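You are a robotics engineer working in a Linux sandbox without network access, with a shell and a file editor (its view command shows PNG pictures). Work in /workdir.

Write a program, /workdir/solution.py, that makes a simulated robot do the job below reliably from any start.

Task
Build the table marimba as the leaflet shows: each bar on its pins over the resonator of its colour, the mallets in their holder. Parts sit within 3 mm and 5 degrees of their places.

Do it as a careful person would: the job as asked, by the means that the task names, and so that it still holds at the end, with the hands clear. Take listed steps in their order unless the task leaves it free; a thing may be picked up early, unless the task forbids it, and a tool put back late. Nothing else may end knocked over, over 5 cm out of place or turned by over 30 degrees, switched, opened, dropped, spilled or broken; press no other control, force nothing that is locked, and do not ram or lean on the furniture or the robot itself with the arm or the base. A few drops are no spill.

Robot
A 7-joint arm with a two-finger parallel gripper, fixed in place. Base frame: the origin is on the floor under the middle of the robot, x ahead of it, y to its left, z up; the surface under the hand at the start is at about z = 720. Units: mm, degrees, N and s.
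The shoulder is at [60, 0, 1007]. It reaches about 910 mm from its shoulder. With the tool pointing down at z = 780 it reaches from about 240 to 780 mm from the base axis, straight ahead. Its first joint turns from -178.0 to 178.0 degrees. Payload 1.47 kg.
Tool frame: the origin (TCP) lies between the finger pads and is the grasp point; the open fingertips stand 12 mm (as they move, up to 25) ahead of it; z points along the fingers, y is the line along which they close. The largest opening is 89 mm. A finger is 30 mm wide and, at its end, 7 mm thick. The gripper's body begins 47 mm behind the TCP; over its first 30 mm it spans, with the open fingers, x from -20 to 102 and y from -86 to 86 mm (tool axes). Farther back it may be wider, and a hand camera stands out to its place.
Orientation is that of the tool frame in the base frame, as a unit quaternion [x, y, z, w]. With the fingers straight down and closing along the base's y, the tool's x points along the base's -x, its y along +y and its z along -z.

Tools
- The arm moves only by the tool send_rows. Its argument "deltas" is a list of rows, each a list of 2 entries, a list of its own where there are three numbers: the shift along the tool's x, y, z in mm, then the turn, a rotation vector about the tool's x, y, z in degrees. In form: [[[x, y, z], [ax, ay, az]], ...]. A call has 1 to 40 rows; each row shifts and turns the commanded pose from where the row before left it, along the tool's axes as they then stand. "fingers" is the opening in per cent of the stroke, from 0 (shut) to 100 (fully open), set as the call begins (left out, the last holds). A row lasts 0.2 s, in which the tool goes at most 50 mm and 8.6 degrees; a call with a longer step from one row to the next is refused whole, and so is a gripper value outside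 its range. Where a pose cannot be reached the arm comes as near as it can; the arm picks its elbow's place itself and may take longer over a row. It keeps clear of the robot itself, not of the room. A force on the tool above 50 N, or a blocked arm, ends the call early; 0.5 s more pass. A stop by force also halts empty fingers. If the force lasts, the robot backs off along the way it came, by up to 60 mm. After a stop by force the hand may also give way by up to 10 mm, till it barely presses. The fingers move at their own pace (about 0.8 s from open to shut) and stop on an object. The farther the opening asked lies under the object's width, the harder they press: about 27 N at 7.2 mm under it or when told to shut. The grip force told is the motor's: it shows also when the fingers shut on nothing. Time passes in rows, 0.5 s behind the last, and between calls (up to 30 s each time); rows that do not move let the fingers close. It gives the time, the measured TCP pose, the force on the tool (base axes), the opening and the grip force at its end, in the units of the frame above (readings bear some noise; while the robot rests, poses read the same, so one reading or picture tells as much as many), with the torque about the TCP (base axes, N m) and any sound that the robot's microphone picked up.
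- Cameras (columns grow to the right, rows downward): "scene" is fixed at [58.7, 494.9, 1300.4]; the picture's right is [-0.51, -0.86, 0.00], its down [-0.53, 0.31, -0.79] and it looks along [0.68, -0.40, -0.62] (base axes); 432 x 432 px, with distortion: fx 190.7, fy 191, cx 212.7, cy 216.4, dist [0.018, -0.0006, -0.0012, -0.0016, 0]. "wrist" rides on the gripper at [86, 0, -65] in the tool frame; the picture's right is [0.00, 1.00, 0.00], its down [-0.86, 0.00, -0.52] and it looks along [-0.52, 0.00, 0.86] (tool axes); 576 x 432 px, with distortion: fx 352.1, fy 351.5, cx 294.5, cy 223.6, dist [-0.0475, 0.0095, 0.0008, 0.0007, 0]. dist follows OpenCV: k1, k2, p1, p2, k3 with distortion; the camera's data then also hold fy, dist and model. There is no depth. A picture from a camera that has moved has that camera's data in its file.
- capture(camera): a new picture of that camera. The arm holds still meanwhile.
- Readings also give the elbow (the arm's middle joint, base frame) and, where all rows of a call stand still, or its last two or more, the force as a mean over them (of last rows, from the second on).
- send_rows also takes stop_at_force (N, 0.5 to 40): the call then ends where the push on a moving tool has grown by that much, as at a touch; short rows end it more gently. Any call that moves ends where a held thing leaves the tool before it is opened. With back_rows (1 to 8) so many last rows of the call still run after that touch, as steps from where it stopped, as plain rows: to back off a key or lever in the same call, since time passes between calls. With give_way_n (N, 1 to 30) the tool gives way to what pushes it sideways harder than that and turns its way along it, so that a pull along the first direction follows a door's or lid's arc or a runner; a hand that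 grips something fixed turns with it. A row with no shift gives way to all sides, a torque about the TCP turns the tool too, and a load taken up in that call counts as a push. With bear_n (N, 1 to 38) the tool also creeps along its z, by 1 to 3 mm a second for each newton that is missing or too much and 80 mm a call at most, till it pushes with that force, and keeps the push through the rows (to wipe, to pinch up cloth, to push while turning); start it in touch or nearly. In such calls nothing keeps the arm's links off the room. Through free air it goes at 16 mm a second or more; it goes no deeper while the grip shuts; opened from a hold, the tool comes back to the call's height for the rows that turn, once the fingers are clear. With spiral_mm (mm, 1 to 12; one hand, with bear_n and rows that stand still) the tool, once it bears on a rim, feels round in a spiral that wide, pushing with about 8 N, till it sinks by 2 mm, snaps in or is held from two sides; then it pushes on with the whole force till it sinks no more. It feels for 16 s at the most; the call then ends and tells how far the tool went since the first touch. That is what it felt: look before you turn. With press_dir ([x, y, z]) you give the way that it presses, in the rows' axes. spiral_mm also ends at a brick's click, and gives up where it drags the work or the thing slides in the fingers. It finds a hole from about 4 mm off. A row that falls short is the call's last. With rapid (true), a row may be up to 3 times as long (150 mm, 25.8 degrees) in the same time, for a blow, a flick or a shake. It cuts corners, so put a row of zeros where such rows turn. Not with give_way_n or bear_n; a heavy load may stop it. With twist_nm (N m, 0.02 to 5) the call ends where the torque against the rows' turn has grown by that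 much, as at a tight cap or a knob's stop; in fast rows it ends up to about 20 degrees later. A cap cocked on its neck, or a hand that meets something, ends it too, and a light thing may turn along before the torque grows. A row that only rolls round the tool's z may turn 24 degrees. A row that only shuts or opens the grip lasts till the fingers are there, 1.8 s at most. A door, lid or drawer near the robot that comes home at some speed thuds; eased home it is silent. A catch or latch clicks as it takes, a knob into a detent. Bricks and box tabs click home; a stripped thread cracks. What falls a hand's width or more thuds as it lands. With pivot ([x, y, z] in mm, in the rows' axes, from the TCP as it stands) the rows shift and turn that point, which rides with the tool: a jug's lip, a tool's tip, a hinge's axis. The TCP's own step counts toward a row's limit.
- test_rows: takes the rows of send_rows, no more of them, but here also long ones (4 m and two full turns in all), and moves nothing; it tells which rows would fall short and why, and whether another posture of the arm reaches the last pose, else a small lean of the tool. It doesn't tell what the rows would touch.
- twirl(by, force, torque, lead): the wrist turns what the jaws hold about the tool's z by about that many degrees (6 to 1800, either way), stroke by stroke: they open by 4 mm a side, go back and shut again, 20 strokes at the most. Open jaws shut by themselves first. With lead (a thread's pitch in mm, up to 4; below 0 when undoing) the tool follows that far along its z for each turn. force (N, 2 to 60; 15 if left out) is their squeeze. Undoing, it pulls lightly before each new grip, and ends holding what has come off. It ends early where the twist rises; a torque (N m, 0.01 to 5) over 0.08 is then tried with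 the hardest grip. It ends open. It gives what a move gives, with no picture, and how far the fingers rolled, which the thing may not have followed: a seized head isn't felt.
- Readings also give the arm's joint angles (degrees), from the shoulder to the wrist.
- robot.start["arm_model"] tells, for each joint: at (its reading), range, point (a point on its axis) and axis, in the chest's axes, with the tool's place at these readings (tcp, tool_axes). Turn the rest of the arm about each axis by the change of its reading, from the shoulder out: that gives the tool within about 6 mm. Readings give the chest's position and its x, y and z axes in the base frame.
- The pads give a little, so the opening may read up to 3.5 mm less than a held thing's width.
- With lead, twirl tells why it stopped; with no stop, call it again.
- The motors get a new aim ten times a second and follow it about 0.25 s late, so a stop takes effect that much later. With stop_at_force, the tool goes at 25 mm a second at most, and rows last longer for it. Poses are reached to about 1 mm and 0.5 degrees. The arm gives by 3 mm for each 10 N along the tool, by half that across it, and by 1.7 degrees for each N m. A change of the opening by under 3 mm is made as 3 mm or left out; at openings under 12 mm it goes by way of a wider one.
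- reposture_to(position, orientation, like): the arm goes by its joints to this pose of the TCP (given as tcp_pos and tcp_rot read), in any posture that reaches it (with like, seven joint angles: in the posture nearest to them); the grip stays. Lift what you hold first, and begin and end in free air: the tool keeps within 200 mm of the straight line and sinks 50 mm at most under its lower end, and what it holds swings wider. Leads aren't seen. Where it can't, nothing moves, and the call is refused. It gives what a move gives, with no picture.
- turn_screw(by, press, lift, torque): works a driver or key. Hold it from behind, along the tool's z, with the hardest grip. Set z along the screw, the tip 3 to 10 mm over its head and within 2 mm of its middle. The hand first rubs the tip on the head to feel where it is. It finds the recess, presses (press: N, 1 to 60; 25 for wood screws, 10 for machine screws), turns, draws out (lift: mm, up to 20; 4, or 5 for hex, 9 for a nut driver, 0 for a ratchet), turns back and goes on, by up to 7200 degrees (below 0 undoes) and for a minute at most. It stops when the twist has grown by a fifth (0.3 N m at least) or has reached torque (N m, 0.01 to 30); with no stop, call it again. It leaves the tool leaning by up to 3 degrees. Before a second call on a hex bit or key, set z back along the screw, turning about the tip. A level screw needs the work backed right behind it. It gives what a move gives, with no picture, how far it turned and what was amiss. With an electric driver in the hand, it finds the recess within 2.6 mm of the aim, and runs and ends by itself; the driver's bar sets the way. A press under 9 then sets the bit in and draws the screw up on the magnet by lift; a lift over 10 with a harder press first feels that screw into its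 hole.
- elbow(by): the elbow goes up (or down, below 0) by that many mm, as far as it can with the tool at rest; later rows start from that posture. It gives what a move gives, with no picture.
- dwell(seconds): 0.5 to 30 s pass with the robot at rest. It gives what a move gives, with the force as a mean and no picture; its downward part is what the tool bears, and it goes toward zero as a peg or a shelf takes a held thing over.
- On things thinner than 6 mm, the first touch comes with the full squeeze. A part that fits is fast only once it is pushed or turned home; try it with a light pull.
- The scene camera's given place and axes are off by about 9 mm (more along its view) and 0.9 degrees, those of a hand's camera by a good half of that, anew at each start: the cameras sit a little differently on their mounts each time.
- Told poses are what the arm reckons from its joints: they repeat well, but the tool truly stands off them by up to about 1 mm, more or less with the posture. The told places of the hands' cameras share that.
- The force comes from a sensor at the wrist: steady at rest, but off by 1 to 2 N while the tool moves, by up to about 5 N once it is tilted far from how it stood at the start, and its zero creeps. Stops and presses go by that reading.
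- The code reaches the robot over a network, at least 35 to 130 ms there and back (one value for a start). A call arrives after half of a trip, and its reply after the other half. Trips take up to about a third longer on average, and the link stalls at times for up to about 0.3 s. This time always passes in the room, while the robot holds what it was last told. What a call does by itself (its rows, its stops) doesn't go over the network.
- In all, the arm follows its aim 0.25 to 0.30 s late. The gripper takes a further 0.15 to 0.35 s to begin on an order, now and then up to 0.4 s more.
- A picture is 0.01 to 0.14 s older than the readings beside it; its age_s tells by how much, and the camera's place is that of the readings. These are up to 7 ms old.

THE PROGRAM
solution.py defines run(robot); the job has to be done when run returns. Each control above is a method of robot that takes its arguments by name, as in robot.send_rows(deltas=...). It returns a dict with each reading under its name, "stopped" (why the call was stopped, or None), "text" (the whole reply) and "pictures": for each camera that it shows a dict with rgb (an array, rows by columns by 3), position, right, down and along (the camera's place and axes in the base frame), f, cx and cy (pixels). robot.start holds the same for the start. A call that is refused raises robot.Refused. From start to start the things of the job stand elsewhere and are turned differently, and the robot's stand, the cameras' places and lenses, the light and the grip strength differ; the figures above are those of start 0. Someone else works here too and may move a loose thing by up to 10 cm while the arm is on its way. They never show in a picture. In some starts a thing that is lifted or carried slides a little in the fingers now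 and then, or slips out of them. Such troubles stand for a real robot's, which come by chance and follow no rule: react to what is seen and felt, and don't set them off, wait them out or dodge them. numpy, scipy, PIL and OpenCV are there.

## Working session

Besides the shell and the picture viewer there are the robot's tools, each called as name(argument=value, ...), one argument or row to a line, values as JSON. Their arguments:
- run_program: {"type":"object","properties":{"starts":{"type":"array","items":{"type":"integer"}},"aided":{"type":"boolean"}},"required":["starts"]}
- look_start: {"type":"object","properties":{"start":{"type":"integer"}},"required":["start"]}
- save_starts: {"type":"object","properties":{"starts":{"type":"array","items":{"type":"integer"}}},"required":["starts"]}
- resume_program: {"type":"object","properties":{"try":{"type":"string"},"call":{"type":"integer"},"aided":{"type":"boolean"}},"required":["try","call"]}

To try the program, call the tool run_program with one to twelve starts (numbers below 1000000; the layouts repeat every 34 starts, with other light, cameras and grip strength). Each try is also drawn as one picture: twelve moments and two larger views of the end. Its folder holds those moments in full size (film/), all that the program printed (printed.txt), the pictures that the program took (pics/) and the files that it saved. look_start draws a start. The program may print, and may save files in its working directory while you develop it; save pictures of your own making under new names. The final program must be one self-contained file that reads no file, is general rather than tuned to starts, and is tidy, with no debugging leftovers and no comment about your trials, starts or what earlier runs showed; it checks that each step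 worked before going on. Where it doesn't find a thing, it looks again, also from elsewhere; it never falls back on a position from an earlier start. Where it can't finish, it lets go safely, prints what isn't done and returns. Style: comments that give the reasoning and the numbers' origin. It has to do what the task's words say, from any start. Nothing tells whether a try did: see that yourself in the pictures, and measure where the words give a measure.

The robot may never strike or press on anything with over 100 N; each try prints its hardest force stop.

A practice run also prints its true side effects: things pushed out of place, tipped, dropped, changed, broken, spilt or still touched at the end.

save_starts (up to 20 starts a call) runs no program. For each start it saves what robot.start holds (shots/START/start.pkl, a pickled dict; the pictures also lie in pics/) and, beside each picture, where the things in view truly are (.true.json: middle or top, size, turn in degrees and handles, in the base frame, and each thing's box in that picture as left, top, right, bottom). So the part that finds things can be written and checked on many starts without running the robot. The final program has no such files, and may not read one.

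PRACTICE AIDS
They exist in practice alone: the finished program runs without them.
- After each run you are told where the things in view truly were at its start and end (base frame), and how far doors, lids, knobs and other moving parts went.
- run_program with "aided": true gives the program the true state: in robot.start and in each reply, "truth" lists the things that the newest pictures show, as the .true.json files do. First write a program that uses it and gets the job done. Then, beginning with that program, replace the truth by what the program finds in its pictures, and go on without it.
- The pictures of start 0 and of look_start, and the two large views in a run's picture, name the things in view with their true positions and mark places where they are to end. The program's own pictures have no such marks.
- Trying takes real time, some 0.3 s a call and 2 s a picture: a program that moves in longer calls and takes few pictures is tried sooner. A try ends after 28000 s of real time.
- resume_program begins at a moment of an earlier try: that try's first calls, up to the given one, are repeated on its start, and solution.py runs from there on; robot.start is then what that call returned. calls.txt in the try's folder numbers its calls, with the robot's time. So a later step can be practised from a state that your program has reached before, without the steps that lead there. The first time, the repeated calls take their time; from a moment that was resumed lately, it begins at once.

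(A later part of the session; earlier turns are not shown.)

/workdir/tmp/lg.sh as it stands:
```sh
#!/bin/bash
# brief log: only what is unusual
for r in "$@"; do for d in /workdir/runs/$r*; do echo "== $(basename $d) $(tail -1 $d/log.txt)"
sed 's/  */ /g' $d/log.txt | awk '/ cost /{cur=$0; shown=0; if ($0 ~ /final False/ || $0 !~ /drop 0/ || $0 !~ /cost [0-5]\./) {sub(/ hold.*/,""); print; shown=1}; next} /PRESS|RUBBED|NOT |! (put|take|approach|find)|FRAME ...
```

run_program(
  starts=[6,33,13,24,35,36,38,41,43,46,50,53],
)

```text
start 6: the program ran to its end; ended at 966 s after 582 calls; force stops 0; side effects: none; picture: runs/025_start6/film.png
truly, at the start (base frame, mm): red resonator middle [490.0, 260.0, 781.0], turned -90.0 degrees; red marimba bar middle [343.0, -350.0, 742.0], turned -90.0 degrees; orange resonator middle [543.0, -303.0, 777.0], turned -171.0 degrees; orange marimba bar middle [360.0, 191.0, 742.0], turned -75.0 degrees; yellow resonator middle [537.0, 343.0, 773.0], turned 176.0 degrees; yellow marimba bar middle [286.0, 432.0, 736.0], turned -170.0 degrees; green resonator middle [568.0, -433.0, 769.0], turned 49.0 degrees; green marimba bar middle [343.0, -295.0, 742.0], turned -90.0 degrees; teal resonator middle [553.0, 221.0, 765.0], turned -152.0 degrees; teal marimba bar middle [372.0, 435.0, 735.0], turned 34.0 degrees; blue resonator middle [490.0, -350.0, 761.0], turned -90.0 degrees; blue marimba bar middle [308.0, -439.0, 739.0], turned -37.0 degrees; purple resonator middle [490.0, 315.0, 757.0], turned -90.0 degrees; purple marimba bar middle [343.0, 260.0, 742.0], turned -90.0 degrees; inlaid front panel middle [351.0, -40.0, 753.0], turned -90.0 degrees; pin rail middle [307.0, -40.0, 745.0], turned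 -90.0 degrees
truly, at the end (base frame, mm): red resonator middle [476.0, 100.0, 805.0], turned 0.0 degrees; red marimba bar middle [475.0, 100.0, 870.0], turned -90.0 degrees; orange marimba bar middle [476.0, 56.0, 870.0], turned -90.0 degrees; yellow resonator middle [475.0, 10.0, 813.0], turned -90.0 degrees; yellow marimba bar middle [475.0, 10.0, 870.0], turned 90.0 degrees; green resonator middle [475.0, -35.0, 817.0], turned -180.0 degrees; green marimba bar middle [476.0, -35.0, 870.0], turned -90.0 degrees; teal resonator middle [475.0, -80.0, 821.0], turned -91.0 degrees; teal marimba bar middle [476.0, -80.0, 870.0], turned -90.0 degrees; blue resonator middle [475.0, -125.0, 825.0], turned -90.0 degrees; blue marimba bar middle [476.0, -126.0, 870.0], turned 90.0 degrees; purple resonator middle [476.0, -170.0, 829.0], turned -180.0 degrees; purple marimba bar middle [476.0, -170.0, 870.0], turned -90.0 degrees; inlaid front panel middle [409.0, -35.0, 820.0], turned -90.0 degrees; pin rail middle [515.0, -35.0, 866.0], turned 87.0 degrees; marimba mallet middle [450.0, -230.0, 857.0], turned 0.0 degrees
green resonator: the green resonator slipped out of the fingers
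teal resonator: the teal resonator slipped out of the fingers
teal resonator: the teal resonator is not to be seen
The marimba is built.

start 33: the program ran to its end; ended at 785 s after 451 calls; force stops 0; side effects: none; picture: runs/025_start33/film.png
truly, at the start (base frame, mm): red resonator middle [590.0, 260.0, 781.0], turned -90.0 degrees; red marimba bar middle [443.0, -350.0, 742.0], turned -90.0 degrees; orange resonator middle [590.0, -295.0, 777.0], turned -90.0 degrees; orange marimba bar middle [443.0, 205.0, 742.0], turned -90.0 degrees; yellow resonator middle [677.0, 367.0, 773.0], turned -31.0 degrees; yellow marimba bar middle [443.0, 315.0, 742.0], turned -90.0 degrees; green resonator middle [649.0, -381.0, 769.0], turned 89.0 degrees; green marimba bar middle [443.0, -295.0, 742.0], turned -90.0 degrees; teal marimba bar middle [451.0, 441.0, 731.0], turned -45.0 degrees; blue resonator middle [590.0, -350.0, 761.0], turned -90.0 degrees; blue marimba bar middle [443.0, -405.0, 742.0], turned -90.0 degrees; purple resonator middle [590.0, 315.0, 757.0], turned -90.0 degrees; purple marimba bar middle [443.0, 260.0, 742.0], turned -90.0 degrees; inlaid front panel middle [451.0, -40.0, 753.0], turned -90.0 degrees; pin rail middle [407.0, -40.0, 745.0], turned -90.0 degrees; marimba mallet middle [590.0, -465.0, 808.0], turned -90.0 degrees
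truly, at the end (base frame, mm): red resonator middle [575.0, 100.0, 805.0], turned 0.0 degrees; red marimba bar middle [575.0, 100.0, 870.0], turned -90.0 degrees; orange resonator middle [575.0, 55.0, 809.0], turned 0.0 degrees; orange marimba bar middle [575.0, 55.0, 870.0], turned -90.0 degrees; yellow resonator middle [575.0, 10.0, 813.0], turned 0.0 degrees; yellow marimba bar middle [575.0, 10.0, 870.0], turned -90.0 degrees; green resonator middle [575.0, -35.0, 817.0], turned 0.0 degrees; green marimba bar middle [575.0, -34.0, 870.0], turned -90.0 degrees; teal resonator middle [575.0, -80.0, 821.0], turned -90.0 degrees; teal marimba bar middle [576.0, -80.0, 870.0], turned -90.0 degrees; blue resonator middle [575.0, -125.0, 825.0], turned 180.0 degrees; blue marimba bar middle [576.0, -125.0, 870.0], turned -90.0 degrees; purple resonator middle [575.0, -170.0, 829.0], turned 180.0 degrees; purple marimba bar middle [576.0, -170.0, 870.0], turned -90.0 degrees; inlaid front panel middle [509.0, -35.0, 820.0], turned -90.0 degrees; pin rail middle [615.0, -35.0, 866.0], turned 86.0 degrees
The marimba is built.

start 13: the program ran to its end; ended at 772 s after 486 calls; force stops 0; side effects: none; picture: runs/025_start13/film.png
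truly, at the start (base frame, mm): red resonator middle [673.0, 253.0, 742.0], turned 117.0 degrees; red marimba bar middle [443.0, -350.0, 742.0], turned -90.0 degrees; orange resonator middle [656.0, -400.0, 777.0], turned -70.0 degrees; orange marimba bar middle [443.0, 205.0, 742.0], turned -90.0 degrees; yellow resonator middle [590.0, 370.0, 773.0], turned -90.0 degrees; yellow marimba bar middle [443.0, 315.0, 742.0], turned -90.0 degrees; green resonator middle [500.0, -400.0, 769.0], turned -83.0 degrees; green marimba bar middle [443.0, -295.0, 742.0], turned -90.0 degrees; teal resonator middle [654.0, 193.0, 765.0], turned -67.0 degrees; teal marimba bar middle [460.0, 418.0, 737.0], turned -144.0 degrees; blue resonator middle [590.0, -350.0, 761.0], turned -90.0 degrees; blue marimba bar middle [355.0, -407.0, 736.0], turned -99.0 degrees; purple resonator middle [643.0, 371.0, 757.0], turned -112.0 degrees; purple marimba bar middle [443.0, 260.0, 742.0], turned -90.0 degrees; inlaid front panel middle [451.0, -40.0, 753.0], turned -90.0 degrees; pin rail middle [407.0, -40.0, 745.0], turned -90.0 degrees
truly, at the end (base frame, mm): red resonator middle [576.0, 100.0, 805.0], turned 0.0 degrees; red marimba bar middle [576.0, 100.0, 870.0], turned -90.0 degrees; orange marimba bar middle [575.0, 55.0, 870.0], turned -90.0 degrees; yellow marimba bar middle [575.0, 10.0, 870.0], turned -90.0 degrees; green resonator middle [575.0, -35.0, 817.0], turned -180.0 degrees; green marimba bar middle [576.0, -35.0, 870.0], turned -90.0 degrees; teal resonator middle [575.0, -80.0, 821.0], turned 180.0 degrees; teal marimba bar middle [575.0, -80.0, 870.0], turned 90.0 degrees; blue resonator middle [576.0, -126.0, 825.0], turned 180.0 degrees; blue marimba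 bar middle [577.0, -125.0, 870.0], turned -90.0 degrees; purple resonator middle [576.0, -170.0, 829.0], turned -180.0 degrees; purple marimba bar middle [576.0, -170.0, 870.0], turned -90.0 degrees; inlaid front panel middle [510.0, -35.0, 820.0], turned -90.0 degrees; pin rail middle [535.0, -35.0, 866.0], turned -87.0 degrees; marimba mallet middle [551.0, -230.0, 857.0], turned 1.0 degrees; pin rail middle [616.0, -35.0, 866.0], turned 87.0 degrees
yellow resonator: the yellow resonator slipped out of the fingers
The marimba is built.

start 24: the program ran to its end; ended at 612 s after 358 calls; force stops 0; side effects: none; picture: runs/025_start24/film.png
truly, at the start (base frame, mm): red resonator middle [712.0, 272.0, 743.0], turned -175.0 degrees; red marimba bar middle [479.0, -351.0, 742.0], turned 99.0 degrees; orange resonator middle [640.0, -295.0, 777.0], turned -90.0 degrees; orange marimba bar middle [444.0, 218.0, 742.0], turned 60.0 degrees; yellow resonator middle [732.0, 376.0, 773.0], turned -68.0 degrees; yellow marimba bar middle [493.0, 315.0, 742.0], turned -90.0 degrees; green resonator middle [599.0, -354.0, 769.0], turned 149.0 degrees; green marimba bar middle [493.0, -295.0, 742.0], turned -90.0 degrees; teal resonator middle [725.0, 194.0, 765.0], turned 107.0 degrees; teal marimba bar middle [435.0, 445.0, 726.0], turned 118.0 degrees; blue resonator middle [704.0, -332.0, 761.0], turned 171.0 degrees; blue marimba bar middle [461.0, -425.0, 741.0], turned 81.0 degrees; purple resonator middle [640.0, 315.0, 757.0], turned -90.0 degrees; purple marimba bar middle [609.0, 429.0, 726.0], turned 83.0 degrees; inlaid front panel middle [501.0, -40.0, 753.0], turned -90.0 degrees; pin rail middle [457.0, -40.0, 745.0],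 turned -90.0 degrees
truly, at the end (base frame, mm): red resonator middle [713.0, 274.0, 743.0], turned -174.0 degrees; red marimba bar middle [479.0, -351.0, 742.0], turned 99.0 degrees; orange resonator middle [626.0, 55.0, 809.0], turned -90.0 degrees; orange marimba bar middle [444.0, 218.0, 742.0], turned 60.0 degrees; yellow resonator middle [625.0, 10.0, 813.0], turned -90.0 degrees; yellow marimba bar middle [493.0, 315.0, 742.0], turned -90.0 degrees; green resonator middle [625.0, -36.0, 817.0], turned 180.0 degrees; green marimba bar middle [493.0, -295.0, 742.0], turned -90.0 degrees; teal resonator middle [625.0, -81.0, 821.0], turned 0.0 degrees; teal marimba bar middle [435.0, 445.0, 726.0], turned 118.0 degrees; blue resonator middle [625.0, -126.0, 825.0], turned 90.0 degrees; blue marimba bar middle [461.0, -425.0, 741.0], turned 81.0 degrees; purple resonator middle [625.0, -170.0, 829.0], turned 180.0 degrees; purple marimba bar middle [609.0, 429.0, 726.0], turned 83.0 degrees; inlaid front panel middle [501.0, -40.0, 753.0], turned -90.0 degrees; pin rail middle [457.0, -40.0, 745.0], turned -90.0 degrees
yellow resonator: a move was cut short
green resonator: a move was cut short
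teal resonator: a move was cut short
blue resonator: a move was cut short
purple resonator: a move was cut short
red resonator: a move was cut short
yellow resonator: the yellow resonator slipped out of the fingers
red resonator: there is no free way
red resonator: a move was cut short
red resonator: there is no free way
red resonator: there is no free way
red resonator: there is no free way
Stopped: a step of the leaflet could not be finished
Not done: red resonator, panel, rail, rail, red bar, orange bar, yellow bar, green bar, teal bar, blue bar, purple bar, mallet, mallet

start 35: the program ran to its end; ended at 805 s after 542 calls; force stops 0; side effects: none; picture: runs/025_start35/film.png
truly, at the start (base frame, mm): red resonator middle [639.0, 258.0, 743.0], turned 164.0 degrees; red marimba bar middle [393.0, -350.0, 742.0], turned -90.0 degrees; orange resonator middle [603.0, -357.0, 777.0], turned 167.0 degrees; orange marimba bar middle [393.0, 205.0, 742.0], turned -90.0 degrees; yellow resonator middle [540.0, 370.0, 773.0], turned -90.0 degrees; yellow marimba bar middle [402.0, 439.0, 726.0], turned -84.0 degrees; green resonator middle [489.0, -411.0, 769.0], turned -22.0 degrees; green marimba bar middle [393.0, -295.0, 742.0], turned -90.0 degrees; teal resonator middle [594.0, 198.0, 765.0], turned 12.0 degrees; teal marimba bar middle [393.0, 370.0, 742.0], turned -90.0 degrees; blue resonator middle [606.0, -293.0, 761.0], turned 70.0 degrees; blue marimba bar middle [393.0, -405.0, 742.0], turned -90.0 degrees; purple resonator middle [616.0, 399.0, 757.0], turned 41.0 degrees; purple marimba bar middle [398.0, 278.0, 742.0], turned -87.0 degrees; inlaid front panel middle [401.0, -40.0, 753.0], turned -90.0 degrees; pin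 rail middle [357.0, -40.0, 745.0], turned -90.0 degrees
truly, at the end (base frame, mm): red marimba bar middle [525.0, 101.0, 870.0], turned -90.0 degrees; orange marimba bar middle [526.0, 55.0, 870.0], turned -90.0 degrees; yellow resonator middle [525.0, 10.0, 813.0], turned 0.0 degrees; yellow marimba bar middle [525.0, 10.0, 870.0], turned -90.0 degrees; green resonator middle [525.0, -35.0, 817.0], turned -180.0 degrees; green marimba bar middle [525.0, -35.0, 870.0], turned -90.0 degrees; teal resonator middle [525.0, -80.0, 821.0], turned 180.0 degrees; teal marimba bar middle [525.0, -79.0, 870.0], turned -90.0 degrees; blue resonator middle [525.0, -125.0, 825.0], turned 0.0 degrees; blue marimba bar middle [525.0, -125.0, 870.0], turned -90.0 degrees; purple resonator middle [525.0, -170.0, 829.0], turned -90.0 degrees; purple marimba bar middle [525.0, -170.0, 870.0], turned -90.0 degrees; inlaid front panel middle [460.0, -36.0, 820.0], turned -90.0 degrees; pin rail middle [565.0, -34.0, 866.0], turned 87.0 degrees; marimba mallet middle [551.0, -236.0, 856.0], turned -89.0 degrees; pin rail middle [485.0, -35.0, 866.0], turned -87.0 degrees
panel: the panel slipped out of the fingers
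The marimba is built.

start 36: the program ran to its end; ended at 744 s after 460 calls; force stops 0; side effects: none; picture: runs/025_start36/film.png
truly, at the start (base frame, mm): red resonator middle [686.0, 303.0, 742.0], turned 75.0 degrees; red marimba bar middle [443.0, -300.0, 742.0], turned -90.0 degrees; orange resonator middle [651.0, -254.0, 777.0], turned 63.0 degrees; orange marimba bar middle [443.0, 255.0, 742.0], turned -90.0 degrees; yellow resonator middle [641.0, 386.0, 773.0], turned -118.0 degrees; yellow marimba bar middle [370.0, 404.0, 738.0], turned -106.0 degrees; green resonator middle [590.0, -355.0, 769.0], turned -90.0 degrees; green marimba bar middle [443.0, -245.0, 742.0], turned -90.0 degrees; teal resonator middle [662.0, 239.0, 765.0], turned 55.0 degrees; teal marimba bar middle [543.0, 489.0, 731.0], turned -113.0 degrees; blue resonator middle [664.0, -362.0, 761.0], turned -153.0 degrees; blue marimba bar middle [443.0, -355.0, 742.0], turned -90.0 degrees; purple resonator middle [661.0, 451.0, 757.0], turned -157.0 degrees; purple marimba bar middle [443.0, 310.0, 742.0], turned -90.0 degrees; inlaid front panel middle [451.0, 10.0, 753.0], turned -90.0 degrees; pin rail middle [407.0, 10.0, 745.0], turned -90.0 degrees
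truly, at the end (base frame, mm): red resonator middle [576.0, 150.0, 805.0], turned 0.0 degrees; red marimba bar middle [577.0, 150.0, 870.0], turned -90.0 degrees; orange marimba bar middle [575.0, 105.0, 870.0], turned -90.0 degrees; yellow marimba bar middle [576.0, 60.0, 870.0], turned -90.0 degrees; green resonator middle [575.0, 15.0, 817.0], turned 90.0 degrees; green marimba bar middle [575.0, 15.0, 870.0], turned -90.0 degrees; teal resonator middle [576.0, -30.0, 821.0], turned -90.0 degrees; teal marimba bar middle [577.0, -30.0, 870.0], turned 90.0 degrees; blue resonator middle [575.0, -75.0, 825.0], turned 90.0 degrees; blue marimba bar middle [576.0, -75.0, 870.0], turned -90.0 degrees; purple resonator middle [575.0, -120.0, 829.0], turned 90.0 degrees; purple marimba bar middle [575.0, -120.0, 870.0], turned -90.0 degrees; inlaid front panel middle [510.0, 15.0, 820.0], turned -90.0 degrees; pin rail middle [535.0, 14.0, 866.0], turned 93.0 degrees; marimba mallet middle [601.0, -183.0, 857.0], turned -90.0 degrees; pin rail middle [615.0, 14.0, 866.0], turned -93.0 degrees
teal bar: the fingers met something on their way to the teal bar
blue bar: a move was cut short
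purple bar: a move was cut short
The marimba is built.

start 38: the program ran to its end; ended at 693 s after 408 calls; force stops 0; side effects: none; picture: runs/025_start38/film.png
truly, at the start (base frame, mm): red resonator middle [631.0, 327.0, 743.0], turned -159.0 degrees; red marimba bar middle [393.0, -300.0, 742.0], turned -90.0 degrees; orange resonator middle [540.0, -245.0, 777.0], turned -90.0 degrees; orange marimba bar middle [393.0, 255.0, 742.0], turned -90.0 degrees; yellow resonator middle [632.0, 452.0, 773.0], turned -79.0 degrees; yellow marimba bar middle [511.0, 480.0, 726.0], turned 93.0 degrees; green resonator middle [615.0, -373.0, 769.0], turned -20.0 degrees; green marimba bar middle [393.0, -245.0, 742.0], turned -90.0 degrees; teal resonator middle [626.0, 236.0, 765.0], turned 121.0 degrees; teal marimba bar middle [370.0, 482.0, 736.0], turned 142.0 degrees; blue resonator middle [609.0, -293.0, 761.0], turned 6.0 degrees; blue marimba bar middle [366.0, -389.0, 735.0], turned 141.0 degrees; purple resonator middle [618.0, 399.0, 757.0], turned -17.0 degrees; purple marimba bar middle [403.0, 373.0, 742.0], turned 109.0 degrees; inlaid front panel middle [401.0, 10.0, 753.0], turned -90.0 degrees; pin rail middle [357.0, 10.0, 745.0], turned -90.0 degrees
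truly, at the end (base frame, mm): red resonator middle [525.0, 150.0, 805.0], turned 0.0 degrees; red marimba bar middle [526.0, 150.0, 870.0], turned -90.0 degrees; orange resonator middle [525.0, 104.0, 809.0], turned 0.0 degrees; orange marimba bar middle [525.0, 105.0, 870.0], turned -90.0 degrees; yellow marimba bar middle [525.0, 60.0, 870.0], turned 90.0 degrees; green resonator middle [525.0, 15.0, 817.0], turned 180.0 degrees; green marimba bar middle [525.0, 14.0, 870.0], turned -90.0 degrees; teal resonator middle [525.0, -31.0, 821.0], turned 0.0 degrees; teal marimba bar middle [526.0, -30.0, 870.0], turned 90.0 degrees; blue resonator middle [525.0, -75.0, 825.0], turned -90.0 degrees; blue marimba bar middle [525.0, -75.0, 870.0], turned 90.0 degrees; purple resonator middle [525.0, -120.0, 829.0], turned 180.0 degrees; purple marimba bar middle [526.0, -120.0, 870.0], turned 90.0 degrees; inlaid front panel middle [460.0, 15.0, 820.0], turned -90.0 degrees; pin rail middle [565.0, 15.0, 866.0], turned -93.0 degrees; marimba mallet middle [551.0, -181.0, 857.0], turned -90.0 degrees
The marimba is built.

start 41: the program ran to its end; ended at 672 s after 405 calls; force stops 0; side effects: none; picture: runs/025_start41/film.png
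truly, at the start (base frame, mm): red resonator middle [540.0, 360.0, 781.0], turned -90.0 degrees; red marimba bar middle [393.0, -250.0, 742.0], turned -90.0 degrees; orange resonator middle [606.0, -223.0, 777.0], turned 63.0 degrees; orange marimba bar middle [332.0, 303.0, 740.0], turned 88.0 degrees; yellow resonator middle [591.0, 439.0, 773.0], turned 58.0 degrees; yellow marimba bar middle [393.0, 415.0, 742.0], turned -90.0 degrees; green resonator middle [615.0, -305.0, 769.0], turned -35.0 degrees; green marimba bar middle [393.0, -195.0, 742.0], turned -90.0 degrees; teal resonator middle [607.0, 280.0, 765.0], turned -50.0 degrees; teal marimba bar middle [312.0, 464.0, 737.0], turned -92.0 degrees; blue resonator middle [540.0, -250.0, 761.0], turned -90.0 degrees; blue marimba bar middle [393.0, -305.0, 742.0], turned -90.0 degrees; purple resonator middle [608.0, 503.0, 757.0], turned 179.0 degrees; purple marimba bar middle [393.0, 360.0, 742.0], turned -90.0 degrees; inlaid front panel middle [401.0, 60.0, 753.0], turned -90.0 degrees; pin rail middle [357.0, 60.0, 745.0], turned -90.0 degrees
truly, at the end (base frame, mm): red resonator middle [526.0, 200.0, 805.0], turned 0.0 degrees; red marimba bar middle [525.0, 200.0, 870.0], turned -90.0 degrees; orange marimba bar middle [526.0, 155.0, 870.0], turned 90.0 degrees; yellow marimba bar middle [526.0, 110.0, 870.0], turned -90.0 degrees; green resonator middle [525.0, 65.0, 817.0], turned 90.0 degrees; green marimba bar middle [526.0, 65.0, 870.0], turned -90.0 degrees; teal resonator middle [526.0, 20.0, 821.0], turned 0.0 degrees; teal marimba bar middle [526.0, 20.0, 870.0], turned -90.0 degrees; blue resonator middle [526.0, -25.0, 825.0], turned 180.0 degrees; blue marimba bar middle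 [526.0, -25.0, 870.0], turned -90.0 degrees; purple resonator middle [525.0, -70.0, 829.0], turned 0.0 degrees; purple marimba bar middle [525.0, -70.0, 870.0], turned -90.0 degrees; inlaid front panel middle [460.0, 66.0, 820.0], turned -90.0 degrees; pin rail middle [565.0, 65.0, 866.0], turned -93.0 degrees; marimba mallet middle [500.0, -130.0, 857.0], turned 0.0 degrees; pin rail middle [486.0, 65.0, 866.0], turned -87.0 degrees
The marimba is built.

start 43: the program ran to its end; ended at 684 s after 424 calls; force stops 0; side effects: none; picture: runs/025_start43/film.png
truly, at the start (base frame, mm): red resonator middle [661.0, 290.0, 743.0], turned 20.0 degrees; red marimba bar middle [443.0, -300.0, 742.0], turned -90.0 degrees; orange resonator middle [551.0, -238.0, 777.0], turned 0.0 degrees; orange marimba bar middle [443.0, 255.0, 742.0], turned -90.0 degrees; yellow resonator middle [590.0, 420.0, 773.0], turned -90.0 degrees; yellow marimba bar middle [443.0, 365.0, 742.0], turned -90.0 degrees; green resonator middle [472.0, -383.0, 769.0], turned -22.0 degrees; green marimba bar middle [443.0, -245.0, 742.0], turned -90.0 degrees; teal resonator middle [590.0, 255.0, 765.0], turned -90.0 degrees; teal marimba bar middle [477.0, 422.0, 741.0], turned -78.0 degrees; blue resonator middle [649.0, -260.0, 761.0], turned -152.0 degrees; blue marimba bar middle [373.0, -379.0, 735.0], turned -123.0 degrees; purple resonator middle [674.0, 444.0, 757.0], turned 142.0 degrees; purple marimba bar middle [443.0, 310.0, 742.0], turned -90.0 degrees; inlaid front panel middle [451.0, 10.0, 753.0], turned -90.0 degrees; pin rail middle [407.0, 10.0, 745.0], turned -90.0 degrees
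truly, at the end (base frame, mm): red marimba bar middle [576.0, 150.0, 870.0], turned -90.0 degrees; orange resonator middle [576.0, 105.0, 809.0], turned 90.0 degrees; orange marimba bar middle [576.0, 105.0, 870.0], turned -90.0 degrees; yellow resonator middle [575.0, 60.0, 813.0], turned 0.0 degrees; yellow marimba bar middle [576.0, 60.0, 870.0], turned -90.0 degrees; green resonator middle [575.0, 15.0, 817.0], turned 90.0 degrees; green marimba bar middle [575.0, 15.0, 870.0], turned -90.0 degrees; teal resonator middle [575.0, -30.0, 821.0], turned 90.0 degrees; teal marimba bar middle [577.0, -31.0, 870.0], turned -90.0 degrees; blue resonator middle [576.0, -75.0, 825.0], turned 180.0 degrees; blue marimba bar middle [576.0, -75.0, 870.0], turned -90.0 degrees; purple resonator middle [575.0, -120.0, 829.0], turned 0.0 degrees; purple marimba bar middle [576.0, -120.0, 870.0], turned -90.0 degrees; inlaid front panel middle [510.0, 16.0, 820.0], turned -90.0 degrees; pin rail middle [536.0, 15.0, 866.0], turned 93.0 degrees; marimba mallet middle [550.0, -180.0, 857.0], turned 4.0 degrees
The marimba is built.

start 46: the program ran to its end; ended at 710 s after 424 calls; force stops 0; side effects: none; picture: runs/025_start46/film.png
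truly, at the start (base frame, mm): red resonator middle [668.0, 240.0, 743.0], turned 23.0 degrees; red marimba bar middle [443.0, -350.0, 742.0], turned -90.0 degrees; orange resonator middle [590.0, -295.0, 777.0], turned -90.0 degrees; orange marimba bar middle [443.0, 205.0, 742.0], turned -90.0 degrees; yellow resonator middle [642.0, 388.0, 773.0], turned 23.0 degrees; yellow marimba bar middle [457.0, 436.0, 726.0], turned 94.0 degrees; green resonator middle [641.0, -336.0, 769.0], turned 113.0 degrees; green marimba bar middle [443.0, -295.0, 742.0], turned -90.0 degrees; teal resonator middle [590.0, 205.0, 765.0], turned -90.0 degrees; teal marimba bar middle [371.0, 342.0, 739.0], turned 79.0 degrees; blue resonator middle [655.0, -400.0, 761.0], turned 82.0 degrees; blue marimba bar middle [443.0, -405.0, 742.0], turned -90.0 degrees; purple resonator middle [590.0, 315.0, 757.0], turned -90.0 degrees; purple marimba bar middle [443.0, 260.0, 742.0], turned -90.0 degrees; inlaid front panel middle [451.0, -40.0, 753.0], turned -90.0 degrees; pin rail middle [407.0, -40.0, 745.0], turned -90.0 degrees
truly, at the end (base frame, mm): red resonator middle [576.0, 99.0, 805.0], turned 0.0 degrees; red marimba bar middle [576.0, 100.0, 870.0], turned -90.0 degrees; orange marimba bar middle [575.0, 55.0, 870.0], turned -90.0 degrees; yellow marimba bar middle [576.0, 10.0, 870.0], turned 90.0 degrees; green resonator middle [575.0, -35.0, 817.0], turned 90.0 degrees; green marimba bar middle [576.0, -35.0, 870.0], turned -90.0 degrees; teal resonator middle [575.0, -80.0, 821.0], turned 90.0 degrees; teal marimba bar middle [576.0, -80.0, 870.0], turned 90.0 degrees; blue resonator middle [575.0, -125.0, 825.0], turned 90.0 degrees; blue marimba bar middle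 [576.0, -125.0, 870.0], turned -90.0 degrees; purple resonator middle [575.0, -171.0, 829.0], turned -180.0 degrees; purple marimba bar middle [576.0, -170.0, 870.0], turned -90.0 degrees; inlaid front panel middle [509.0, -34.0, 820.0], turned -90.0 degrees; pin rail middle [536.0, -36.0, 866.0], turned -87.0 degrees; marimba mallet middle [601.0, -234.0, 857.0], turned -33.0 degrees; pin rail middle [615.0, -36.0, 866.0], turned 86.0 degrees
The marimba is built.

start 50: the program ran to its end; ended at 762 s after 476 calls; force stops 0; side effects: none; picture: runs/025_start50/film.png
truly, at the start (base frame, mm): red resonator middle [584.0, 198.0, 742.0], turned -129.0 degrees; red marimba bar middle [343.0, -350.0, 742.0], turned -90.0 degrees; orange resonator middle [546.0, -349.0, 777.0], turned -177.0 degrees; orange marimba bar middle [343.0, 205.0, 742.0], turned -90.0 degrees; yellow resonator middle [490.0, 370.0, 773.0], turned -90.0 degrees; yellow marimba bar middle [343.0, 315.0, 742.0], turned -90.0 degrees; green resonator middle [556.0, -427.0, 769.0], turned -119.0 degrees; green marimba bar middle [343.0, -295.0, 742.0], turned -90.0 degrees; teal resonator middle [490.0, 205.0, 765.0], turned -90.0 degrees; teal marimba bar middle [264.0, 412.0, 736.0], turned 48.0 degrees; blue resonator middle [436.0, -414.0, 761.0], turned 81.0 degrees; blue marimba bar middle [343.0, -405.0, 742.0], turned -90.0 degrees; purple resonator middle [555.0, 398.0, 757.0], turned -143.0 degrees; purple marimba bar middle [343.0, 260.0, 742.0], turned -90.0 degrees; inlaid front panel middle [351.0, -40.0, 753.0], turned -90.0 degrees; pin rail middle [307.0, -40.0, 745.0], turned -90.0 degrees
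truly, at the end (base frame, mm): red marimba bar middle [476.0, 100.0, 870.0], turned -90.0 degrees; orange marimba bar middle [476.0, 55.0, 870.0], turned -90.0 degrees; yellow marimba bar middle [475.0, 10.0, 870.0], turned -90.0 degrees; green resonator middle [476.0, -35.0, 817.0], turned 0.0 degrees; green marimba bar middle [476.0, -35.0, 870.0], turned -90.0 degrees; teal resonator middle [475.0, -80.0, 821.0], turned 90.0 degrees; teal marimba bar middle [475.0, -79.0, 870.0], turned -90.0 degrees; blue resonator middle [475.0, -125.0, 825.0], turned 0.0 degrees; blue marimba bar middle [477.0, -125.0, 870.0], turned -90.0 degrees; purple resonator middle [475.0, -170.0, 829.0], turned 90.0 degrees; purple marimba bar middle [476.0, -171.0, 870.0], turned -90.0 degrees; inlaid front panel middle [410.0, -36.0, 820.0], turned -90.0 degrees; pin rail middle [436.0, -35.0, 866.0], turned -87.0 degrees; marimba mallet middle [450.0, -230.0, 857.0], turned 0.0 degrees; pin rail middle [516.0, -35.0, 866.0], turned 86.0 degrees; marimba mallet middle [501.0, -231.0, 857.0], turned -90.0 degrees
yellow resonator: the yellow resonator slipped out of the fingers
blue resonator: the blue resonator slipped out of the fingers
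blue bar: the blue bar slipped out of the fingers
The marimba is built.

start 53: the program ran to its end; ended at 719 s after 457 calls; force stops 0; side effects: none; picture: runs/025_start53/film.png
truly, at the start (base frame, mm): red resonator middle [640.0, 205.0, 741.0], turned 135.0 degrees; red marimba bar middle [393.0, -350.0, 742.0], turned -90.0 degrees; orange resonator middle [540.0, -295.0, 777.0], turned -90.0 degrees; orange marimba bar middle [380.0, 192.0, 742.0], turned 104.0 degrees; yellow resonator middle [540.0, 370.0, 773.0], turned -90.0 degrees; yellow marimba bar middle [341.0, 376.0, 741.0], turned -98.0 degrees; green resonator middle [603.0, -327.0, 769.0], turned 68.0 degrees; green marimba bar middle [393.0, -295.0, 742.0], turned -90.0 degrees; teal resonator middle [540.0, 205.0, 765.0], turned -90.0 degrees; teal marimba bar middle [518.0, 445.0, 726.0], turned -100.0 degrees; blue resonator middle [540.0, -350.0, 761.0], turned -90.0 degrees; blue marimba bar middle [393.0, -405.0, 742.0], turned -90.0 degrees; purple resonator middle [598.0, 375.0, 757.0], turned -111.0 degrees; purple marimba bar middle [387.0, 281.0, 742.0], turned 116.0 degrees; inlaid front panel middle [401.0, -40.0, 753.0], turned -90.0 degrees; pin rail middle [357.0, -40.0, 745.0], turned -90.0 degrees
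truly, at the end (base frame, mm): red resonator middle [525.0, 100.0, 805.0], turned 0.0 degrees; red marimba bar middle [525.0, 100.0, 870.0], turned -90.0 degrees; orange marimba bar middle [525.0, 55.0, 870.0], turned 90.0 degrees; yellow marimba bar middle [526.0, 10.0, 870.0], turned -90.0 degrees; green resonator middle [525.0, -36.0, 817.0], turned 0.0 degrees; green marimba bar middle [525.0, -36.0, 870.0], turned -90.0 degrees; teal resonator middle [525.0, -81.0, 821.0], turned 90.0 degrees; teal marimba bar middle [524.0, -80.0, 870.0], turned -90.0 degrees; blue resonator middle [525.0, -125.0, 825.0], turned 180.0 degrees; blue marimba bar middle [525.0, -125.0, 870.0], turned -90.0 degrees; purple resonator middle [525.0, -170.0, 829.0], turned 90.0 degrees; purple marimba bar middle [525.0, -170.0, 870.0], turned 90.0 degrees; inlaid front panel middle [459.0, -35.0, 820.0], turned -90.0 degrees; pin rail middle [564.0, -36.0, 866.0], turned 87.0 degrees; marimba mallet middle [499.0, -234.0, 857.0], turned -57.0 degrees; pin rail middle [485.0, -36.0, 866.0], turned -87.0 degrees
The marimba is built.
```

```bash
cd /workdir; sed 's/  */ /g' runs/025_start24/log.txt | cut -c1-170 | head -90
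```

```text
[3] pic 1 lag [ 0. 0. -0. 0.05 0.11 -0.01] q [ 0. -34. -0. 126. -0. 56. 0.]
[6] pic 2 lag [-0.09 0.43 -0.18 -0.21 0.06 -0.11] q [ 38. -7. 3. 119. -29. 44. 58.]
[9] pic 3 lag [ 0.05 0.13 0.25 -0.25 0.06 0.13] q [ 28. 19. 1. 87. 14. 58. -47.]
[12] pic 4 lag [ 0.37 0.22 0.13 0. -0.03 0.12] q [ 18. 10. -5. 97. -3. 67. -76.]
[14] pic 5 lag [ 0.14 0.41 -0.45 0.08 0.02 -0.11] q [ -13. 5. -4. 102. 25. 75. -161.]
[19] pic 6 lag [-0.1 0.1 0.74 -0.17 0.01 0.28] q [ -5. -33. 0. 145. 3. 43. -6.]
[21] pic 7 lag [ 0.14 -0.94 0.49 0.04 0.03 -0.07] q [-16. 14. -4. 92. 5. 70. 69.]
[24] pic 8 lag [ 0.48 1.3 -0.05 -0.05 -0.17 0.16] q [-31. 23. 0. 79. -14. 61. 44.]
[27] pic 9 lag [-0.07 -0.07 0.14 0.23 -0. -0.04] q [-45. -1. 1. 112. 30. 46. -62.]
[27] frame [624.86 -34.9 719.62] [-0. 0.03 -0.06] E [ 6.62 0.26 -12.3 -0.06 0.2 0.39] leaflet [795.8 -65.56 724.48]
[27] located; missing []
[27] ORANGE RESONATOR [ 640. -295. 826.] cost 1.8 w32/46 tilt 0/0 drop 0 final True hold [ 0. 0. 15.92]
[54] pic 10 lag [-0.23 -1.07 0.4 0.1 -0.01 0.15] q [-27. 39. -1. 70. 0. 71. -27.]
[54] approach: moved [ 0.14 0.01 0. -0. -0. 0.03]
[62] took: width 32.0 21.1 F [-0.2, -0.1, -0.4]
[68] pic 11 lag [ 0.19 -0.22 -0.28 0.08 -0.07 0.04] q [ 4. 19. 1. 93. -0. 68. 6.]
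[68] held: change [-0.05 0.31 -0.08 0.24 0.02 -0.05] edges 0.95 paint 0.42 n 88
[76] lowered [0.21 0.27 0.75 0.02 0.18 0.03] F [-0.2, 0.2, 0.5] T [-0.04, 0.02, 0.0]
[79] pic 12 lag [ 0.29 -0.02 -0.07 0. 0.23 0.11] q [ 5. 20. 1. 95. -1. 65. 6.]
[79] sits orange resonator 1 edges 0.95 n 79 [-0.3 -0.05 0.02 0. -0.02 0.12]
[79] YELLOW RESONATOR [732. 376. 818.] cost 2.7 w32/46 tilt 10/10 drop 0 final True hold [-11.22 -0. 17.32]
[86] pic 13 lag [-0.54 0.15 -0.27 0.05 0.1 0.2 ] q [30. 58. 0. 40. -2. 71. 8.]
[86] approach: moved [-0.01 0.2 0. -0. 0. -0.09]
[94] took: width 32.0 21.1 F [0.1, 0.2, -0.5]
[94] text: as far as the arm can: row 1 (row 1: the arm is stretched; short by 29.0 mm and 0.0 degrees) joints allow a turn about the tool's z of: [170.0, -190.0] chest p
[96] ! travel a move was cut short
[96] ! line_up a move was cut short
[96] ! put a move was cut short
[102] lowered [ 0.62 -0.43 -0.68 0.06 -0.04 -0.28] F [-0.8, -0.3, 2.8] T [-0.05, 0.07, 0.0]
[105] text: as far as the arm can: row 6 (row 6: the arm is stretched; short by 15.0 mm and 0.0 degrees) joints allow a turn about the tool's z of: [170.0, -190.0] chest 
[105] GREEN RESONATOR [ 599. -354. 810.] cost 1.6 w32/46 tilt 0/0 drop 0 final True hold [ 0. 0. 15.92]
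[109] text: as far as the arm can: row 1 (row 1: the arm is stretched; short by 13.0 mm and 0.0 degrees) joints allow a turn about the tool's z of: [170.0, -190.0] chest 
[111] ! travel a move was cut short
[111] ! approach a move was cut short
[111] TEAL RESONATOR [725. 194. 802.] cost 1.5 w32/46 tilt 0/0 drop 0 final True hold [ 0. 0. 15.92]
[113] text: as far as the arm can: row 1 (row 1: the arm is stretched; short by 9.0 mm and 0.0 degrees) joints allow a turn about the tool's z of: [170.0, -190.0] chest p
[114] ! travel a move was cut short
[114] ! approach a move was cut short
[114] BLUE RESONATOR [ 703. -332. 794.] cost 2.0 w32/46 tilt 10/10 drop 0 final True hold [ 0. -4.33 18.54]
[117] text: as far as the arm can: row 1 (row 1: the arm is stretched; short by 11.0 mm and 0.0 degrees) joints allow a turn about the tool's z of: [170.0, -190.0] chest 
[118] ! travel a move was cut short
[118] ! approach a move was cut short
[118] PURPLE RESONATOR [640. 315. 786.] cost 1.4 w32/46 tilt 0/0 drop 0 final True hold [ 0. 0. 15.92]
[122] text: as far as the arm can: row 2 (row 2: the arm is stretched; short by 8.0 mm and 0.0 degrees) joints allow a turn about the tool's z of: [170.0, -190.0] chest p
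[123] ! travel a move was cut short
[123] ! approach a move was cut short
[123] RED RESONATOR [707. 324. 745.] cost 1.6 w26/40 tilt 8/8 drop 0 final False hold [-18.93 0. -55.16]
[126] text: as far as the arm can: row 1 (row 1: the arm is stretched; short by 6.0 mm and 0.0 degrees) joints allow a turn about the tool's z of: [170.0, -190.0] chest p
[128] ! travel a move was cut short
[128] ! approach a move was cut short
[132] pic 14 lag [ 0.32 0.09 -0.52 -0.01 -0.1 0.01] q [ 12. -13. -0. 128. -11. 38. -44.]
[135] pic 15 lag [-0.2 -0.04 -0.18 0.02 -0.23 -0.25] q [ -16. 6. -1. 101. 24. 76. -161.]
[139] pic 16 lag [ 0.21 -0.58 0.36 0.25 0.06 -0.02] q [-20. -6. -6. 116. 17. 47. 27.]
[139] sits orange resonator 3 edges 0.97 n 178 [ 0.62 -0.12 0.03 0.01 0.02 -0.11]
[143] pic 17 lag [-0.11 -0.3 0.21 0.03 0.07 -0.06] q [ 21. -3. 13. 122. -51. 33. 129.]
[149] pic 18 lag [ 0.03 -0.18 -0.41 0.15 0.26 -0.08] q [ 30. -4. -2. 124. 50. 28. -122.]
[149] located; missing []
[149] YELLOW RESONATOR [733. 376. 818.] cost 3.0 w32/46 tilt 20/20 drop 0 final True hold [ 0. -8.52 17.42]
[158] pic 19 lag [-0.19 0.14 -0.36 -0.02 -0.06 -0.1 ] q [30. 43. 0. 72. -4. 45. 10.]
[158] approach: moved [-0.26 0.25 0. -0. 0. -0.29]
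[165] stop: stopped in row 5: the held thing left the tool; the commanded pose is now the measured one F [-0.4, 0.3, 0.1] T [-0.05, -0.05, 0.0] w 0.0
[165] ! take the yellow resonator slipped out of the fingers
[165] GREEN RESONATOR [ 599. -354. 810.] cost 1.6 w32/46 tilt 0/0 drop 0 final True hold [ 0. 0. 15.92]
[175] pic 20 lag [ 0.08 -0.06 -0.1 0.09 0.23 0.23] q [-33. 38. -0. 74. 0. 68. -3.]
[175] located; missing ['yellow resonator']
[175] approach: moved [-0.08 -0.17 -0. 0. 0. 0.06]
[183] took: width 32.0 21.1 F [-0.2, 0.1, -0.1]
[188] pic 21 lag [ 0.02 -0.09 -0.24 -0.09 0.01 0.15] q [-4. 19. 0. 95. -0. 66. -4.]
[188] held: change [-0.14 0.15 -0.12 0.23 0.17 -0.05] edges 0.95 paint 1.00 n 70
[194] lowered [-0.7 -0.27 0.69 0.01 -0.09 0.12] F [-0.6, -0.1, 0.7] T [0.02, -0.02, 0.0]
[197] pic 22 lag [-0.52 -0.47 0.31 -0.01 -0.07 0.11] q [-4. 19. -0. 96. -0. 65. -3.]
[197] sits green resonator 1 edges 0.94 n 68 [-0.82 -0.28 0.01 0. -0.01 0.05]
[197] TEAL RESONATOR [725. 194. 802.] cost 1.6 w32/46 tilt 0/0 drop 0 final True hold [ 0. 0. 15.92]
[204] pic 23 lag [ 0.13 -0.14 0.37 -0.04 0.02 -0.25] q [16. 53. 1. 50. -1. 77. 0.]
[204] located; missing ['yellow resonator']
[204] approach: moved [-0.01 -0.16 0. -0. 0. 0.22]
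[213] took: width 32.0 20.6 F [-0.2, -0.2, -0.1]
[218] pic 24 lag [-0.14 -0.16 0.04 -0.02 0.04 0.31] q [-7. 20. -1. 94. 0. 65. 81.]
[218] held: change [ 0.15 0.09 0.09 0.2 -0.14 -0.06] edges 0.92 paint 0.98 n 69
[225] lowered [ 0.03 -0.19 0.67 0.14 -0.07 -0.19] F [-0.2, 0.4, 0.7] T [-0.05, -0.03, 0.01]
[228] pic 25 lag [-0.15 0.02 0.36 0.12 -0.14 -0.15] q [-7. 20. -2. 94. 1. 65. 82.]
[228] sits teal resonator 1 edges 0.94 n 61 [-0.15 0.02 0.01 0. -0. -0.07]
[228] BLUE RESONATOR [ 703. -332. 794.] cost 2.0 w32/46 tilt 10/10 drop 0 final True hold [ 0. -4.33 18.54]
[237] pic 26 lag [-0.3 -0.14 -0.17 0.08 -0.03 0.04] q [-29. 46. 1. 67. 4. 58. -21.]
[237] located; missing ['yellow resonator']
[237] approach: moved [ 0.16 0.01 0. 0. -0. 0.04]
[245] took: width 32.0 20.7 F [-0.1, 0.3, -0.7]
[251] pic 27 lag [ 0.02 -0.03 0.09 0.12 0.01 0.23] q [ -8. 21. -0. 95. -11. 63. 86.]
[251] held: change [ 0.04 0.09 0.08 0.16 -0.11 0.02] edges 0.92 paint 1.00 n 67
[257] lowered [-0.58 -0.37 0.67 0.14 -0.11 0.01] F [-0.5, 0.3, 0.9] T [-0.01, -0.05, 0.0]
```

```bash
cd /workdir; N=22 tmp/lg.sh 025_start6 025_start36 025_start35 025_start50 025_start13
```

```text
== 025_start6 [966] cpu 98 pictures 143
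[144] GREEN RESONATOR [ 568. -432. 811.] cost 1.8 w32/46 tilt 0/0 drop 0 final True
[161] stop: stopped in row 5: the held thing left the tool; the commanded pose is now the measured one F [0.2, 0.3, 0.6] T [-
[161] ! put the green resonator slipped out of the fingers
[161] TEAL RESONATOR [554. 220. 803.] cost 1.6 w32/46 tilt 0/0 drop 0 final True
[168] located; missing ['green resonator']
[178] stop: stopped in row 6: the held thing left the tool; the commanded pose is now the measured one F [-0.1, 0.0, -0.1] T 
[178] ! put the teal resonator slipped out of the fingers
[178] BLUE RESONATOR [ 490. -350. 795.] cost 1.5 w32/46 tilt 0/0 drop 0 final True
[186] located; missing ['green resonator', 'teal resonator']
[208] PURPLE RESONATOR [491. 314. 787.] cost 1.5 w32/46 tilt 0/0 drop 0 final True
[216] located; missing ['green resonator', 'teal resonator']
[258] located; missing ['teal resonator']
[258] GREEN RESONATOR [ 505. -417. 781.] cost 1.7 w26/40 tilt 9/17 drop 0 final False
[266] located; missing ['teal resonator']
[266] GREEN RESONATOR [ 505. -418. 782.] cost 1.8 w26/40 tilt 17/17 drop 0 final False
[269] located; missing ['teal resonator']
[292] located; missing ['teal resonator']
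[292] GREEN RESONATOR [ 335. -534. 738.] cost 6.4 w32/46 tilt 37/50 drop 0 final True
[302] located; missing ['teal resonator']
[334] located; missing ['teal resonator']
[359] located; missing ['teal resonator']
[396] located; missing ['teal resonator']
== 025_start36 [744] cpu 61 pictures 96
[233] RED RESONATOR [736. 290. 736.] cost 1.6 w26/40 tilt 6/2 drop 0 final False
[262] RED RESONATOR [435. 495. 736.] cost 7.1 w32/46 tilt 38/50 drop 0 final True
[531] TEAL BAR [543. 489. 731.] cost 2.6 w28/42 tilt 7/0 drop 0 final True
[545] ! take the fingers met something on their way to the teal bar
[545] BLUE BAR [ 443. -356. 742.] cost 1.3 w28/42 tilt 0/0 drop 0 final True
[547] text: as far as the arm can: row 2 (row 2: the arm is stretched; short by 31.0 mm and 0.0 degrees) joints allow a turn 
[548] ! approach a move was cut short
[548] PURPLE BAR [443. 310. 741.] cost 1.3 w28/42 tilt 10/10 drop 0 final True
[550] text: as far as the arm can: row 1 (row 1: the arm is stretched; short by 11.0 mm and 0.0 degrees) joints allow a turn 
[551] ! approach a move was cut short
[552] text: as far as the arm can: row 1 (row 1: the arm is stretched; short by 25.0 mm and 0.0 degrees) joints allow a turn 
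[554] text: as far as the arm can: row 1 (row 1: the arm is stretched; short by 21.0 mm and 0.0 degrees) joints allow a turn 
[556] text: as far as the arm can: row 1 (row 1: the arm is stretched; short by 18.0 mm and 0.0 degrees) joints allow a turn 
[558] text: as far as the arm can: row 1 (row 1: the arm is stretched; short by 12.0 mm and 0.0 degrees) joints allow a turn 
[560] text: as far as the arm can: row 1 (row 1: the arm is stretched; short by 11.0 mm and 0.0 degrees) joints allow a turn 
[562] text: as far as the arm can: row 2 (row 2: the arm is stretched; short by 8.0 mm and 0.0 degrees) joints allow a turn a
== 025_start35 [805] cpu 62 pictures 108
[16] swing 1 True None [ -22. -29. -1. 135. 24. 70. -114.] [ -24. -29. 0. 135. 25. 71. -115.]
[17] swing 0 True None [-25. -38. 0. 142. 25. 68. -89.] [-24. -38. -0. 143. 25. 68. -89.]
[17] swing 0 False None [-25. -46. 0. 149. 25. 65. -63.] [-24. -38. -0. 143. 25. 68. -89.]
[17] swing 1 False None [-25. -46. 0. 149. 25. 65. -63.] [-24. -38. -0. 143. 25. 68. -89.]
[17] swing 2 False None [-25. -46. 0. 149. 25. 65. -63.] [-24. -38. -0. 143. 25. 68. -89.]
[20] swing 1 True None [-26. -28. 1. 120. 13. 73. -69.] [-25. -28. 0. 120. 12. 72. -69.]
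[22] swing 0 True None [-25. -37. 0. 135. 19. 69. -66.] [-24. -38. -1. 135. 18. 69. -65.]
[22] swing 0 False None [-25. -46. 0. 149. 25. 65. -63.] [-24. -38. -1. 135. 18. 69. -65.]
[22] swing 1 False None [-25. -46. 0. 149. 25. 65. -63.] [-24. -38. -1. 135. 18. 69. -65.]
[22] swing 2 False None [-25. -46. 0. 149. 25. 65. -63.] [-24. -38. -1. 135. 18. 69. -65.]
[23] swing 1 True None [-24. -42. -0. 142. 22. 67. -64.] [-23. -42. -1. 142. 21. 67. -64.]
[23] swing 0 False None [-24. -44. -1. 146. 23. 66. -63.] [-23. -42. -1. 142. 21. 67. -64.]
[23] swing 1 False None [-25. -46. 0. 149. 25. 65. -63.] [-23. -42. -1. 142. 21. 67. -64.]
[23] swing 2 False None [-25. -46. 0. 149. 25. 65. -63.] [-23. -42. -1. 142. 21. 67. -64.]
[26] swing 1 True None [-25. -28. 0. 120. 13. 73. -63.] [-25. -28. 0. 120. 13. 73. -63.]
[27] swing 0 True None [-25. -37. 0. 135. 19. 69. -63.] [-25. -37. 0. 135. 19. 69. -63.]
[27] swing 0 False None [-25. -46. 0. 149. 25. 65. -63.] [-25. -37. 0. 135. 19. 69. -63.]
[27] swing 1 False None [-25. -46. 0. 149. 25. 65. -63.] [-25. -37. 0. 135. 19. 69. -63.]
[27] swing 2 False None [-25. -46. 0. 149. 25. 65. -63.] [-25. -37. 0. 135. 19. 69. -63.]
[28] swing 1 True None [-26. -41. 0. 138. 22. 71. -62.] [-26. -42. 1. 138. 22. 71. -62.]
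[28] swing 0 False None [-26. -44. 0. 140. 23. 71. -61.] [-26. -42. 1. 138. 22. 71. -62.]
[28] swing 1 False None [-26. -46. 0. 142. 24. 72. -61.] [-26. -42. 1. 138. 22. 71. -62.]
== 025_start50 [762] cpu 66 pictures 99
[76] YELLOW RESONATOR [491. 370. 818.] cost 1.8 w32/46 tilt 0/0 drop 0 final True
[89] stop: stopped in row 5: the held thing left the tool; the commanded pose is now the measured one F [0.0, -0.5, 0.4] T [0
[89] ! take the yellow resonator slipped out of the fingers
[89] GREEN RESONATOR [ 557. -427. 810.] cost 1.7 w32/46 tilt 0/0 drop 0 final True
[98] located; missing ['yellow resonator']
[121] TEAL RESONATOR [491. 205. 802.] cost 1.7 w32/46 tilt 0/0 drop 0 final True
[129] located; missing ['yellow resonator']
[152] BLUE RESONATOR [ 436. -414. 794.] cost 2.5 w32/46 tilt 10/10 drop 0 final True
[156] located; missing ['yellow resonator']
[166] stop: stopped in row 6: the held thing left the tool; the commanded pose is now the measured one F [0.1, -0.8, 0.1] T [
[166] ! put the blue resonator slipped out of the fingers
[166] PURPLE RESONATOR [557. 398. 786.] cost 2.0 w32/46 tilt 0/0 drop 0 final True
[175] located; missing ['blue resonator']
[198] RED RESONATOR [545. 231. 748.] cost 7.6 w32/46 tilt 35/50 drop 15 final True
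[204] located; missing ['blue resonator']
[240] YELLOW RESONATOR [491. 370. 818.] cost 1.8 w32/46 tilt 0/0 drop 0 final True
[247] located; missing ['blue resonator']
[364] RAIL [265. -40. 736.] cost 4.1 w14/28 tilt 20/20 drop 0 final True
[368] swing 1 True None [-39. -36. 0. 146. 19. 68. 31.] [-38. -37. -0. 146. 18. 67. 31.]
[369] swing 0 True None [-38. -39. -0. 150. 17. 74. 39.] [-40. -40. 1. 150. 18. 74. 38.]
[369] swing 0 False None [-38. -42. 0. 154. 16. 81. 47.] [-40. -40. 1. 150. 18. 74. 38.]
[369] swing 1 False None [-38. -42. 0. 154. 16. 81. 47.] [-40. -40. 1. 150. 18. 74. 38.]
== 025_start13 [772] cpu 69 pictures 103
[74] YELLOW RESONATOR [591. 370. 818.] cost 1.8 w32/46 tilt 0/0 drop 0 final True
[90] stop: stopped in row 5: the held thing left the tool; the commanded pose is now the measured one F [0.1, 0.1, -0.2] T [-
[90] ! take the yellow resonator slipped out of the fingers
[90] GREEN RESONATOR [ 501. -400. 810.] cost 1.8 w32/46 tilt 0/0 drop 0 final True
[99] located; missing ['yellow resonator']
[122] TEAL RESONATOR [654. 193. 802.] cost 1.8 w32/46 tilt 0/0 drop 0 final True
[128] located; missing ['yellow resonator']
[150] BLUE RESONATOR [ 590. -350. 794.] cost 1.5 w32/46 tilt 0/0 drop 0 final True
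[158] located; missing ['yellow resonator']
[218] RED RESONATOR [720. 277. 744.] cost 2.3 w26/40 tilt 8/8 drop 0 final False
[249] RED RESONATOR [496. 446. 737.] cost 1.7 w26/40 tilt 2/2 drop 0 final False
[281] RED RESONATOR [345. 445. 737.] cost 6.8 w32/46 tilt 38/50 drop 0 final True
```

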